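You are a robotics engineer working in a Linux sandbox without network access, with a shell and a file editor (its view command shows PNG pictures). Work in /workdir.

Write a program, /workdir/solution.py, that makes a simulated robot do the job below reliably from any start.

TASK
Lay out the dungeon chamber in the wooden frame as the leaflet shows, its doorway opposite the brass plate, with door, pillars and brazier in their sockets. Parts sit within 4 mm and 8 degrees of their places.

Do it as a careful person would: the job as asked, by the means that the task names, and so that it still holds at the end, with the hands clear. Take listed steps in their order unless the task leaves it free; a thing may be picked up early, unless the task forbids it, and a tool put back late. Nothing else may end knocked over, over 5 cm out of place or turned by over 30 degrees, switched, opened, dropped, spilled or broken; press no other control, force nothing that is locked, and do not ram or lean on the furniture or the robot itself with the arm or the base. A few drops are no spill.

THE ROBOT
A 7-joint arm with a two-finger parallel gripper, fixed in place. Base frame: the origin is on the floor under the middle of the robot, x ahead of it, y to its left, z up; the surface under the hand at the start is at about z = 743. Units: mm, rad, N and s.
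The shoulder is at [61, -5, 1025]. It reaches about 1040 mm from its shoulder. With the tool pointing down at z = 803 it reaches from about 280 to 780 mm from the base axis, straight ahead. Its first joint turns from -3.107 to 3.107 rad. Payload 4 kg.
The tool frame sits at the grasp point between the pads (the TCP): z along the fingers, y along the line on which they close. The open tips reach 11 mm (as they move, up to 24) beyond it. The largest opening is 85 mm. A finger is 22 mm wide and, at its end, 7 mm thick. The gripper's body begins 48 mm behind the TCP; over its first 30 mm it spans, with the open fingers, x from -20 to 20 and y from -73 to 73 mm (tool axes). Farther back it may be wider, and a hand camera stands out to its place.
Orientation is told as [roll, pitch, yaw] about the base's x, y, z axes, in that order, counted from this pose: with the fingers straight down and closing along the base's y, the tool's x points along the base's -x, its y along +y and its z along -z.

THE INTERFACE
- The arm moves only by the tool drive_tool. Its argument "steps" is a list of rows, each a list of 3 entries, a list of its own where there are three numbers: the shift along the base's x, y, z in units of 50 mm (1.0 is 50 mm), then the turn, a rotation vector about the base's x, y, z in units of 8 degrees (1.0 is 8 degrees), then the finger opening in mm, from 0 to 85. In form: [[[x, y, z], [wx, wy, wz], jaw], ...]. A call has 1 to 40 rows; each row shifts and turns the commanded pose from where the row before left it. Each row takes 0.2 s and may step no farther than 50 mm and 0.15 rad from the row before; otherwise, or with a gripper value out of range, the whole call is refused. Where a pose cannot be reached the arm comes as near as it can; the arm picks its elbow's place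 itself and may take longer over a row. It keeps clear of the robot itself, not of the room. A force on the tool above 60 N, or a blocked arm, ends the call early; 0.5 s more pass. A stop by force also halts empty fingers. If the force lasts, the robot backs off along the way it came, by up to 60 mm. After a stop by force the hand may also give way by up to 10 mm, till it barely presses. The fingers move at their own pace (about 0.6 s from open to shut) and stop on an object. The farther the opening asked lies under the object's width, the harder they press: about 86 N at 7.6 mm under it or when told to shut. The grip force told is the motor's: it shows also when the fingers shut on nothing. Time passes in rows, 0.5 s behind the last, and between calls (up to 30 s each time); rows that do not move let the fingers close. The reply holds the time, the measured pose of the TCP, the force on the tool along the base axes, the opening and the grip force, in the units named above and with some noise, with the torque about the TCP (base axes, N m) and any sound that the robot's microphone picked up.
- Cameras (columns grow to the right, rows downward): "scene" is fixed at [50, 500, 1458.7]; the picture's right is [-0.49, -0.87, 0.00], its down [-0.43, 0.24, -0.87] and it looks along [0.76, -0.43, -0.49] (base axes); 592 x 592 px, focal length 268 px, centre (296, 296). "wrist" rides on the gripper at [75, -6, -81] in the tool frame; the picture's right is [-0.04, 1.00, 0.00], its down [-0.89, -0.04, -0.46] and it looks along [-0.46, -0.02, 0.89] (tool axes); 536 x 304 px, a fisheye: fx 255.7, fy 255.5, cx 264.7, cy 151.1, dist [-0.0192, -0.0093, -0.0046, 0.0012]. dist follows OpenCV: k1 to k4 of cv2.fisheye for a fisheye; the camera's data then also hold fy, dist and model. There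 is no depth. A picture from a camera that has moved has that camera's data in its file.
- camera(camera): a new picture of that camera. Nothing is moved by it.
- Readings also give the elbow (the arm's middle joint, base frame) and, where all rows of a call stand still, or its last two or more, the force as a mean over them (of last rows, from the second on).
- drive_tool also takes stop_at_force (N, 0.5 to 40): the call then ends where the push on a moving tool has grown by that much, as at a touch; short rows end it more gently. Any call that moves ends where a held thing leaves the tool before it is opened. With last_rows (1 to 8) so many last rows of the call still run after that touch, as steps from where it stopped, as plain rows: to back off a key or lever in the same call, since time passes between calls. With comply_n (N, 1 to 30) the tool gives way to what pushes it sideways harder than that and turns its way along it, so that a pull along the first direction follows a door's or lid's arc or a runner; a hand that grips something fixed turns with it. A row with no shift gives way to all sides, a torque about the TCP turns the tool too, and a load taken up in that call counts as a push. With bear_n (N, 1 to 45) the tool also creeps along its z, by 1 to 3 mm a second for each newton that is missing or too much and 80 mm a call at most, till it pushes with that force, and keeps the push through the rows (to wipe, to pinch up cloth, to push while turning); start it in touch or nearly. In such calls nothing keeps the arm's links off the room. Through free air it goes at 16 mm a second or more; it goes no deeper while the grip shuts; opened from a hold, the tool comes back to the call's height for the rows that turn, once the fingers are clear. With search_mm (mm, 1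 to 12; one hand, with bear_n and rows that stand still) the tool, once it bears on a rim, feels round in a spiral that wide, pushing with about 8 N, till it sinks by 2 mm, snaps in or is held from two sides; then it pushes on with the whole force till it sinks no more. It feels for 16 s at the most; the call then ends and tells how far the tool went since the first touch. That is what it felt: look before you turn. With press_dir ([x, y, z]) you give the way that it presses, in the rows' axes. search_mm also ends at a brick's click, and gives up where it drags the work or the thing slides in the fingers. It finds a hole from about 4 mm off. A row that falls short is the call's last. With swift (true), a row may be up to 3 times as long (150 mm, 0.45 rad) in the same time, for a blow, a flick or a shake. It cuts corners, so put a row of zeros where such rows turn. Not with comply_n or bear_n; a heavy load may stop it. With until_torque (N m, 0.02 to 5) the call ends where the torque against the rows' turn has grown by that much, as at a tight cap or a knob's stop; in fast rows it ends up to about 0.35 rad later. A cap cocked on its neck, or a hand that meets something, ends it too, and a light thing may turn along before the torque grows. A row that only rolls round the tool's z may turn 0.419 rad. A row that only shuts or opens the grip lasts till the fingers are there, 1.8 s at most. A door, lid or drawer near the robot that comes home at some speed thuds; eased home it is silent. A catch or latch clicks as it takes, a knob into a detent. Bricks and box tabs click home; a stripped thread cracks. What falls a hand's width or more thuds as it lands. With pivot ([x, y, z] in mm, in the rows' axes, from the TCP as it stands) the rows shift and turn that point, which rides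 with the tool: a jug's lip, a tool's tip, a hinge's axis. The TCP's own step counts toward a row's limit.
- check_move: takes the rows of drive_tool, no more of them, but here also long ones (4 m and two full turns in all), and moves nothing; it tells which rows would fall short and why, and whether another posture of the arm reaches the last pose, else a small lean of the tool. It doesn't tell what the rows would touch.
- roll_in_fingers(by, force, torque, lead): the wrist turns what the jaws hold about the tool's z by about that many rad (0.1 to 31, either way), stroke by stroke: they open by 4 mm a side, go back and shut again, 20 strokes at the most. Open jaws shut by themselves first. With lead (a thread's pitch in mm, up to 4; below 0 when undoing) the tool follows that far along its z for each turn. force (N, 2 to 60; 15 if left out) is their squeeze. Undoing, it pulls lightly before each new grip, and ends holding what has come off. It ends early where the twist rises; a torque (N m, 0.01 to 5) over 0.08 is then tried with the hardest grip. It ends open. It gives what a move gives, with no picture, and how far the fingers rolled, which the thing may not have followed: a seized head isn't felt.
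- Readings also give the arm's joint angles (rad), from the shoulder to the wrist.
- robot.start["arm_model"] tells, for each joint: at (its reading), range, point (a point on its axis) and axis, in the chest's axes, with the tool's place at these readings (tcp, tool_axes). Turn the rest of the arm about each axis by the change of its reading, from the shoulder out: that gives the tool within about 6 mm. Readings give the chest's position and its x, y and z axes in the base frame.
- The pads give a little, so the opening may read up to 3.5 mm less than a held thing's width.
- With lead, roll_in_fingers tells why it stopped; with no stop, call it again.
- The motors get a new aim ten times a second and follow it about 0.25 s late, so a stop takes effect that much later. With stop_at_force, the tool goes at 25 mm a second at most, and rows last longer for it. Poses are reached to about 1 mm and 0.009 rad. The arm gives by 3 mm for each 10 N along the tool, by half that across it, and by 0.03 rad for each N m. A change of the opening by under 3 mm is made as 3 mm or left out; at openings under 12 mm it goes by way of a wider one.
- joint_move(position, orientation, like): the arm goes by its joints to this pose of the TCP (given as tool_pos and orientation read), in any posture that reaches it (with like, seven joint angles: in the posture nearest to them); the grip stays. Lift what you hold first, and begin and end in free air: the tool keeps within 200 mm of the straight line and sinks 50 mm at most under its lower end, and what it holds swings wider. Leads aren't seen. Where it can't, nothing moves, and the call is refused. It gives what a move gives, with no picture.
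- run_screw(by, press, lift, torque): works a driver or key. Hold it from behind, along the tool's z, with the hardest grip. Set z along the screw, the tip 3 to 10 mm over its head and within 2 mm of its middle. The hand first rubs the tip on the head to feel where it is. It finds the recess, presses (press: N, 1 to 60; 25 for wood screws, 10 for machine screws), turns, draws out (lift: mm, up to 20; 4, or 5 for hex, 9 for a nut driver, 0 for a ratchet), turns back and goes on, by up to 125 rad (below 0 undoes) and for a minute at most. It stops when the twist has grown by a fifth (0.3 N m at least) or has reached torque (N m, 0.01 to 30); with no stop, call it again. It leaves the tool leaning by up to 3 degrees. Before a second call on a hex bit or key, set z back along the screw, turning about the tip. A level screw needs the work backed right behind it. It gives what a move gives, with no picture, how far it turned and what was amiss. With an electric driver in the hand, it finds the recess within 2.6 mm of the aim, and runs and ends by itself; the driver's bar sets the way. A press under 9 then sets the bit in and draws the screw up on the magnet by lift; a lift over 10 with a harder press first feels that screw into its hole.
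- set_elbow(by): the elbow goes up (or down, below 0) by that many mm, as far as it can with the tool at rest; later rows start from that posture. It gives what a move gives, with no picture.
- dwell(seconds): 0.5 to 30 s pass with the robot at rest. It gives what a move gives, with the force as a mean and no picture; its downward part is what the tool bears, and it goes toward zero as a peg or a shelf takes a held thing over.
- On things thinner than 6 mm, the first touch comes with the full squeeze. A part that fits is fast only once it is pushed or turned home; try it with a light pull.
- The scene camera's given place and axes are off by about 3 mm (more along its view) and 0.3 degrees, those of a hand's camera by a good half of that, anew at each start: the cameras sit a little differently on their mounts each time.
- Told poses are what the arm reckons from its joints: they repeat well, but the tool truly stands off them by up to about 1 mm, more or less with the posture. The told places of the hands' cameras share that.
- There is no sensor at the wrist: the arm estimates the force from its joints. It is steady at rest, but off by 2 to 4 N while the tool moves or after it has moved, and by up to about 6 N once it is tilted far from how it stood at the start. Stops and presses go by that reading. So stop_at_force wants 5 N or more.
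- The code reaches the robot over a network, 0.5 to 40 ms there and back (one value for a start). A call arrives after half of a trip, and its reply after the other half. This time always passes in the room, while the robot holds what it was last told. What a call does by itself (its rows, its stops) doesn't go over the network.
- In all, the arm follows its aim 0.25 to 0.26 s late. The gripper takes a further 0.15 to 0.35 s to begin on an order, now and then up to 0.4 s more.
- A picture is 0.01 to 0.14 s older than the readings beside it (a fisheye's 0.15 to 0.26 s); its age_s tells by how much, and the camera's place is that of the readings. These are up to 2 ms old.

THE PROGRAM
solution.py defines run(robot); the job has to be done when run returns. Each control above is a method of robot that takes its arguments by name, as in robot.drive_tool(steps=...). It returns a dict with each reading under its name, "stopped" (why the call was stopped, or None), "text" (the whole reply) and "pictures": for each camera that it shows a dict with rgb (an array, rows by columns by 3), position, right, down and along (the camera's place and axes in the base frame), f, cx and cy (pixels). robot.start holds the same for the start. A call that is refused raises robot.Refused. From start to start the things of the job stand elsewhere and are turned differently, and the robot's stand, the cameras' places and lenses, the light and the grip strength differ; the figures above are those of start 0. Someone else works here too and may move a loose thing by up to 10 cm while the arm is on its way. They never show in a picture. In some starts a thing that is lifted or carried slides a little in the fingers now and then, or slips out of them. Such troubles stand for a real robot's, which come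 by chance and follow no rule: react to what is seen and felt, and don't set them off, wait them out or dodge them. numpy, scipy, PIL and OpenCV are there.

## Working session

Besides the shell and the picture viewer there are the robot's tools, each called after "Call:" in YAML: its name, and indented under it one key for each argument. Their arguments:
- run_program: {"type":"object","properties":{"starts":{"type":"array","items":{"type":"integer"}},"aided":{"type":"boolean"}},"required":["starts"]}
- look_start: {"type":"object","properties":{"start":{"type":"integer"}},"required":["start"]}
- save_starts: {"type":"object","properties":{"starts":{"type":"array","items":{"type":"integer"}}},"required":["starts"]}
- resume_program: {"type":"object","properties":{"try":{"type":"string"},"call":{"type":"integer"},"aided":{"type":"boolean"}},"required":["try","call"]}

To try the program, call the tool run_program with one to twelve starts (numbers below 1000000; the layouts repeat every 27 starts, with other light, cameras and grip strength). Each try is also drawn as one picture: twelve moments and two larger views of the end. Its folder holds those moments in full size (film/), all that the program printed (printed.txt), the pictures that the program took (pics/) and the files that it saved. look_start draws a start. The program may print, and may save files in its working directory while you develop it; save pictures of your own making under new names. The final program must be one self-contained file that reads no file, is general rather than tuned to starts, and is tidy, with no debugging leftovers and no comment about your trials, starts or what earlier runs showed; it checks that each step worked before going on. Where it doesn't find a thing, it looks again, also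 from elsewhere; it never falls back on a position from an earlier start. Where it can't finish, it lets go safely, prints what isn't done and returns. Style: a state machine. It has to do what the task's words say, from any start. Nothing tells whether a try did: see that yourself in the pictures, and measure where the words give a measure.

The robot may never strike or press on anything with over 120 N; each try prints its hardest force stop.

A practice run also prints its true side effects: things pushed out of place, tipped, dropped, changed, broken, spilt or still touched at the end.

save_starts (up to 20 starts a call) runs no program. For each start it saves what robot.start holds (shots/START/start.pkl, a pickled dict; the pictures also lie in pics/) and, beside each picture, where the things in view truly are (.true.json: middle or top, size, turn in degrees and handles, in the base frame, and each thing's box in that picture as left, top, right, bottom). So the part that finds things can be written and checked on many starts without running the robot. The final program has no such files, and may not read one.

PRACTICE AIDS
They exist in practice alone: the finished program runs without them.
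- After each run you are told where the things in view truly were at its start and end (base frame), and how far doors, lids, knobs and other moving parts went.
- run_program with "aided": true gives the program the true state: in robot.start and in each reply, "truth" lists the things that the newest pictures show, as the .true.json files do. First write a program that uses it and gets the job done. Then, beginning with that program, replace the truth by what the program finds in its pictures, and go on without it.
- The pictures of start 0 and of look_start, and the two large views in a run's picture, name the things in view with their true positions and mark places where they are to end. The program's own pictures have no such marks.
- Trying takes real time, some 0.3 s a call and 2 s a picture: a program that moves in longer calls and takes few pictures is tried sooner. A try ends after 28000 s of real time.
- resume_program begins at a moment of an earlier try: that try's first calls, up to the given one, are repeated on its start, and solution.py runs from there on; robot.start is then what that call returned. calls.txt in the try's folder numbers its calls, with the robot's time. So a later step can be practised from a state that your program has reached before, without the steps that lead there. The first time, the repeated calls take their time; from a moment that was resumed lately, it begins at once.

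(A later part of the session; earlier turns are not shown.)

View /workdir/pics/a.png

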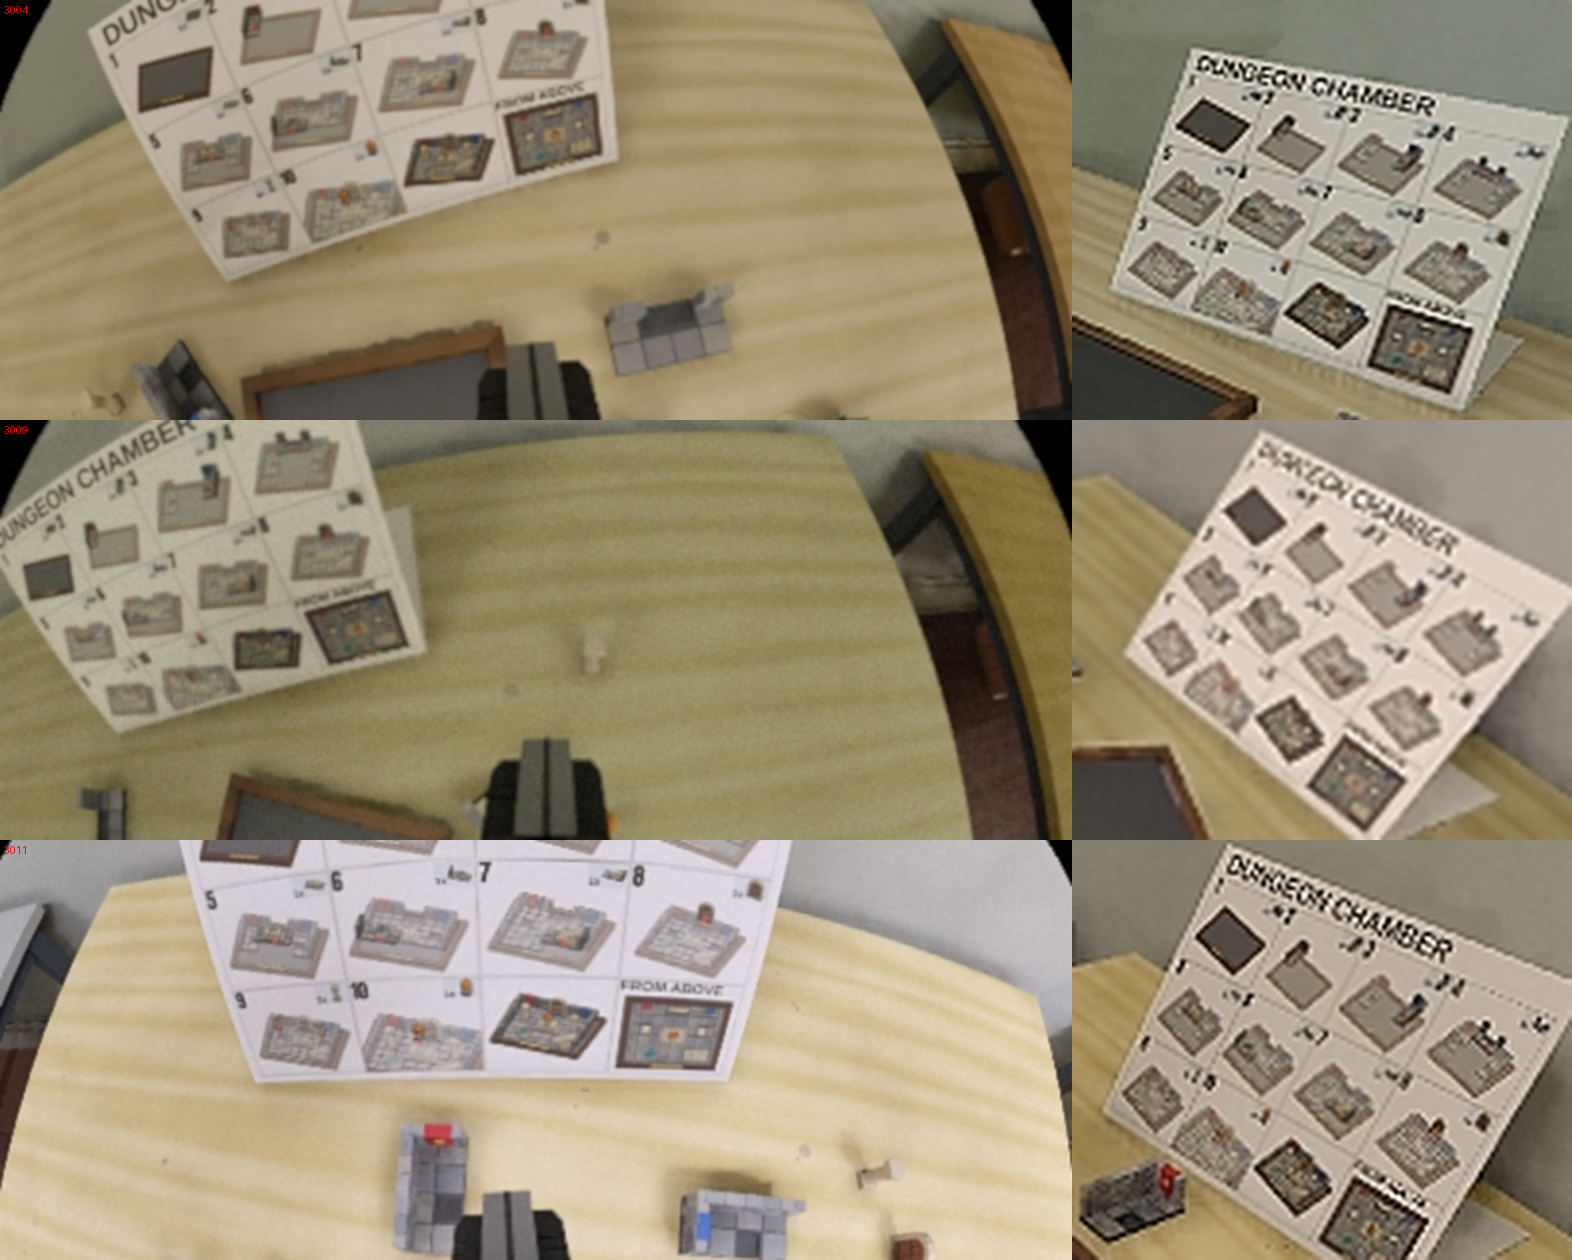

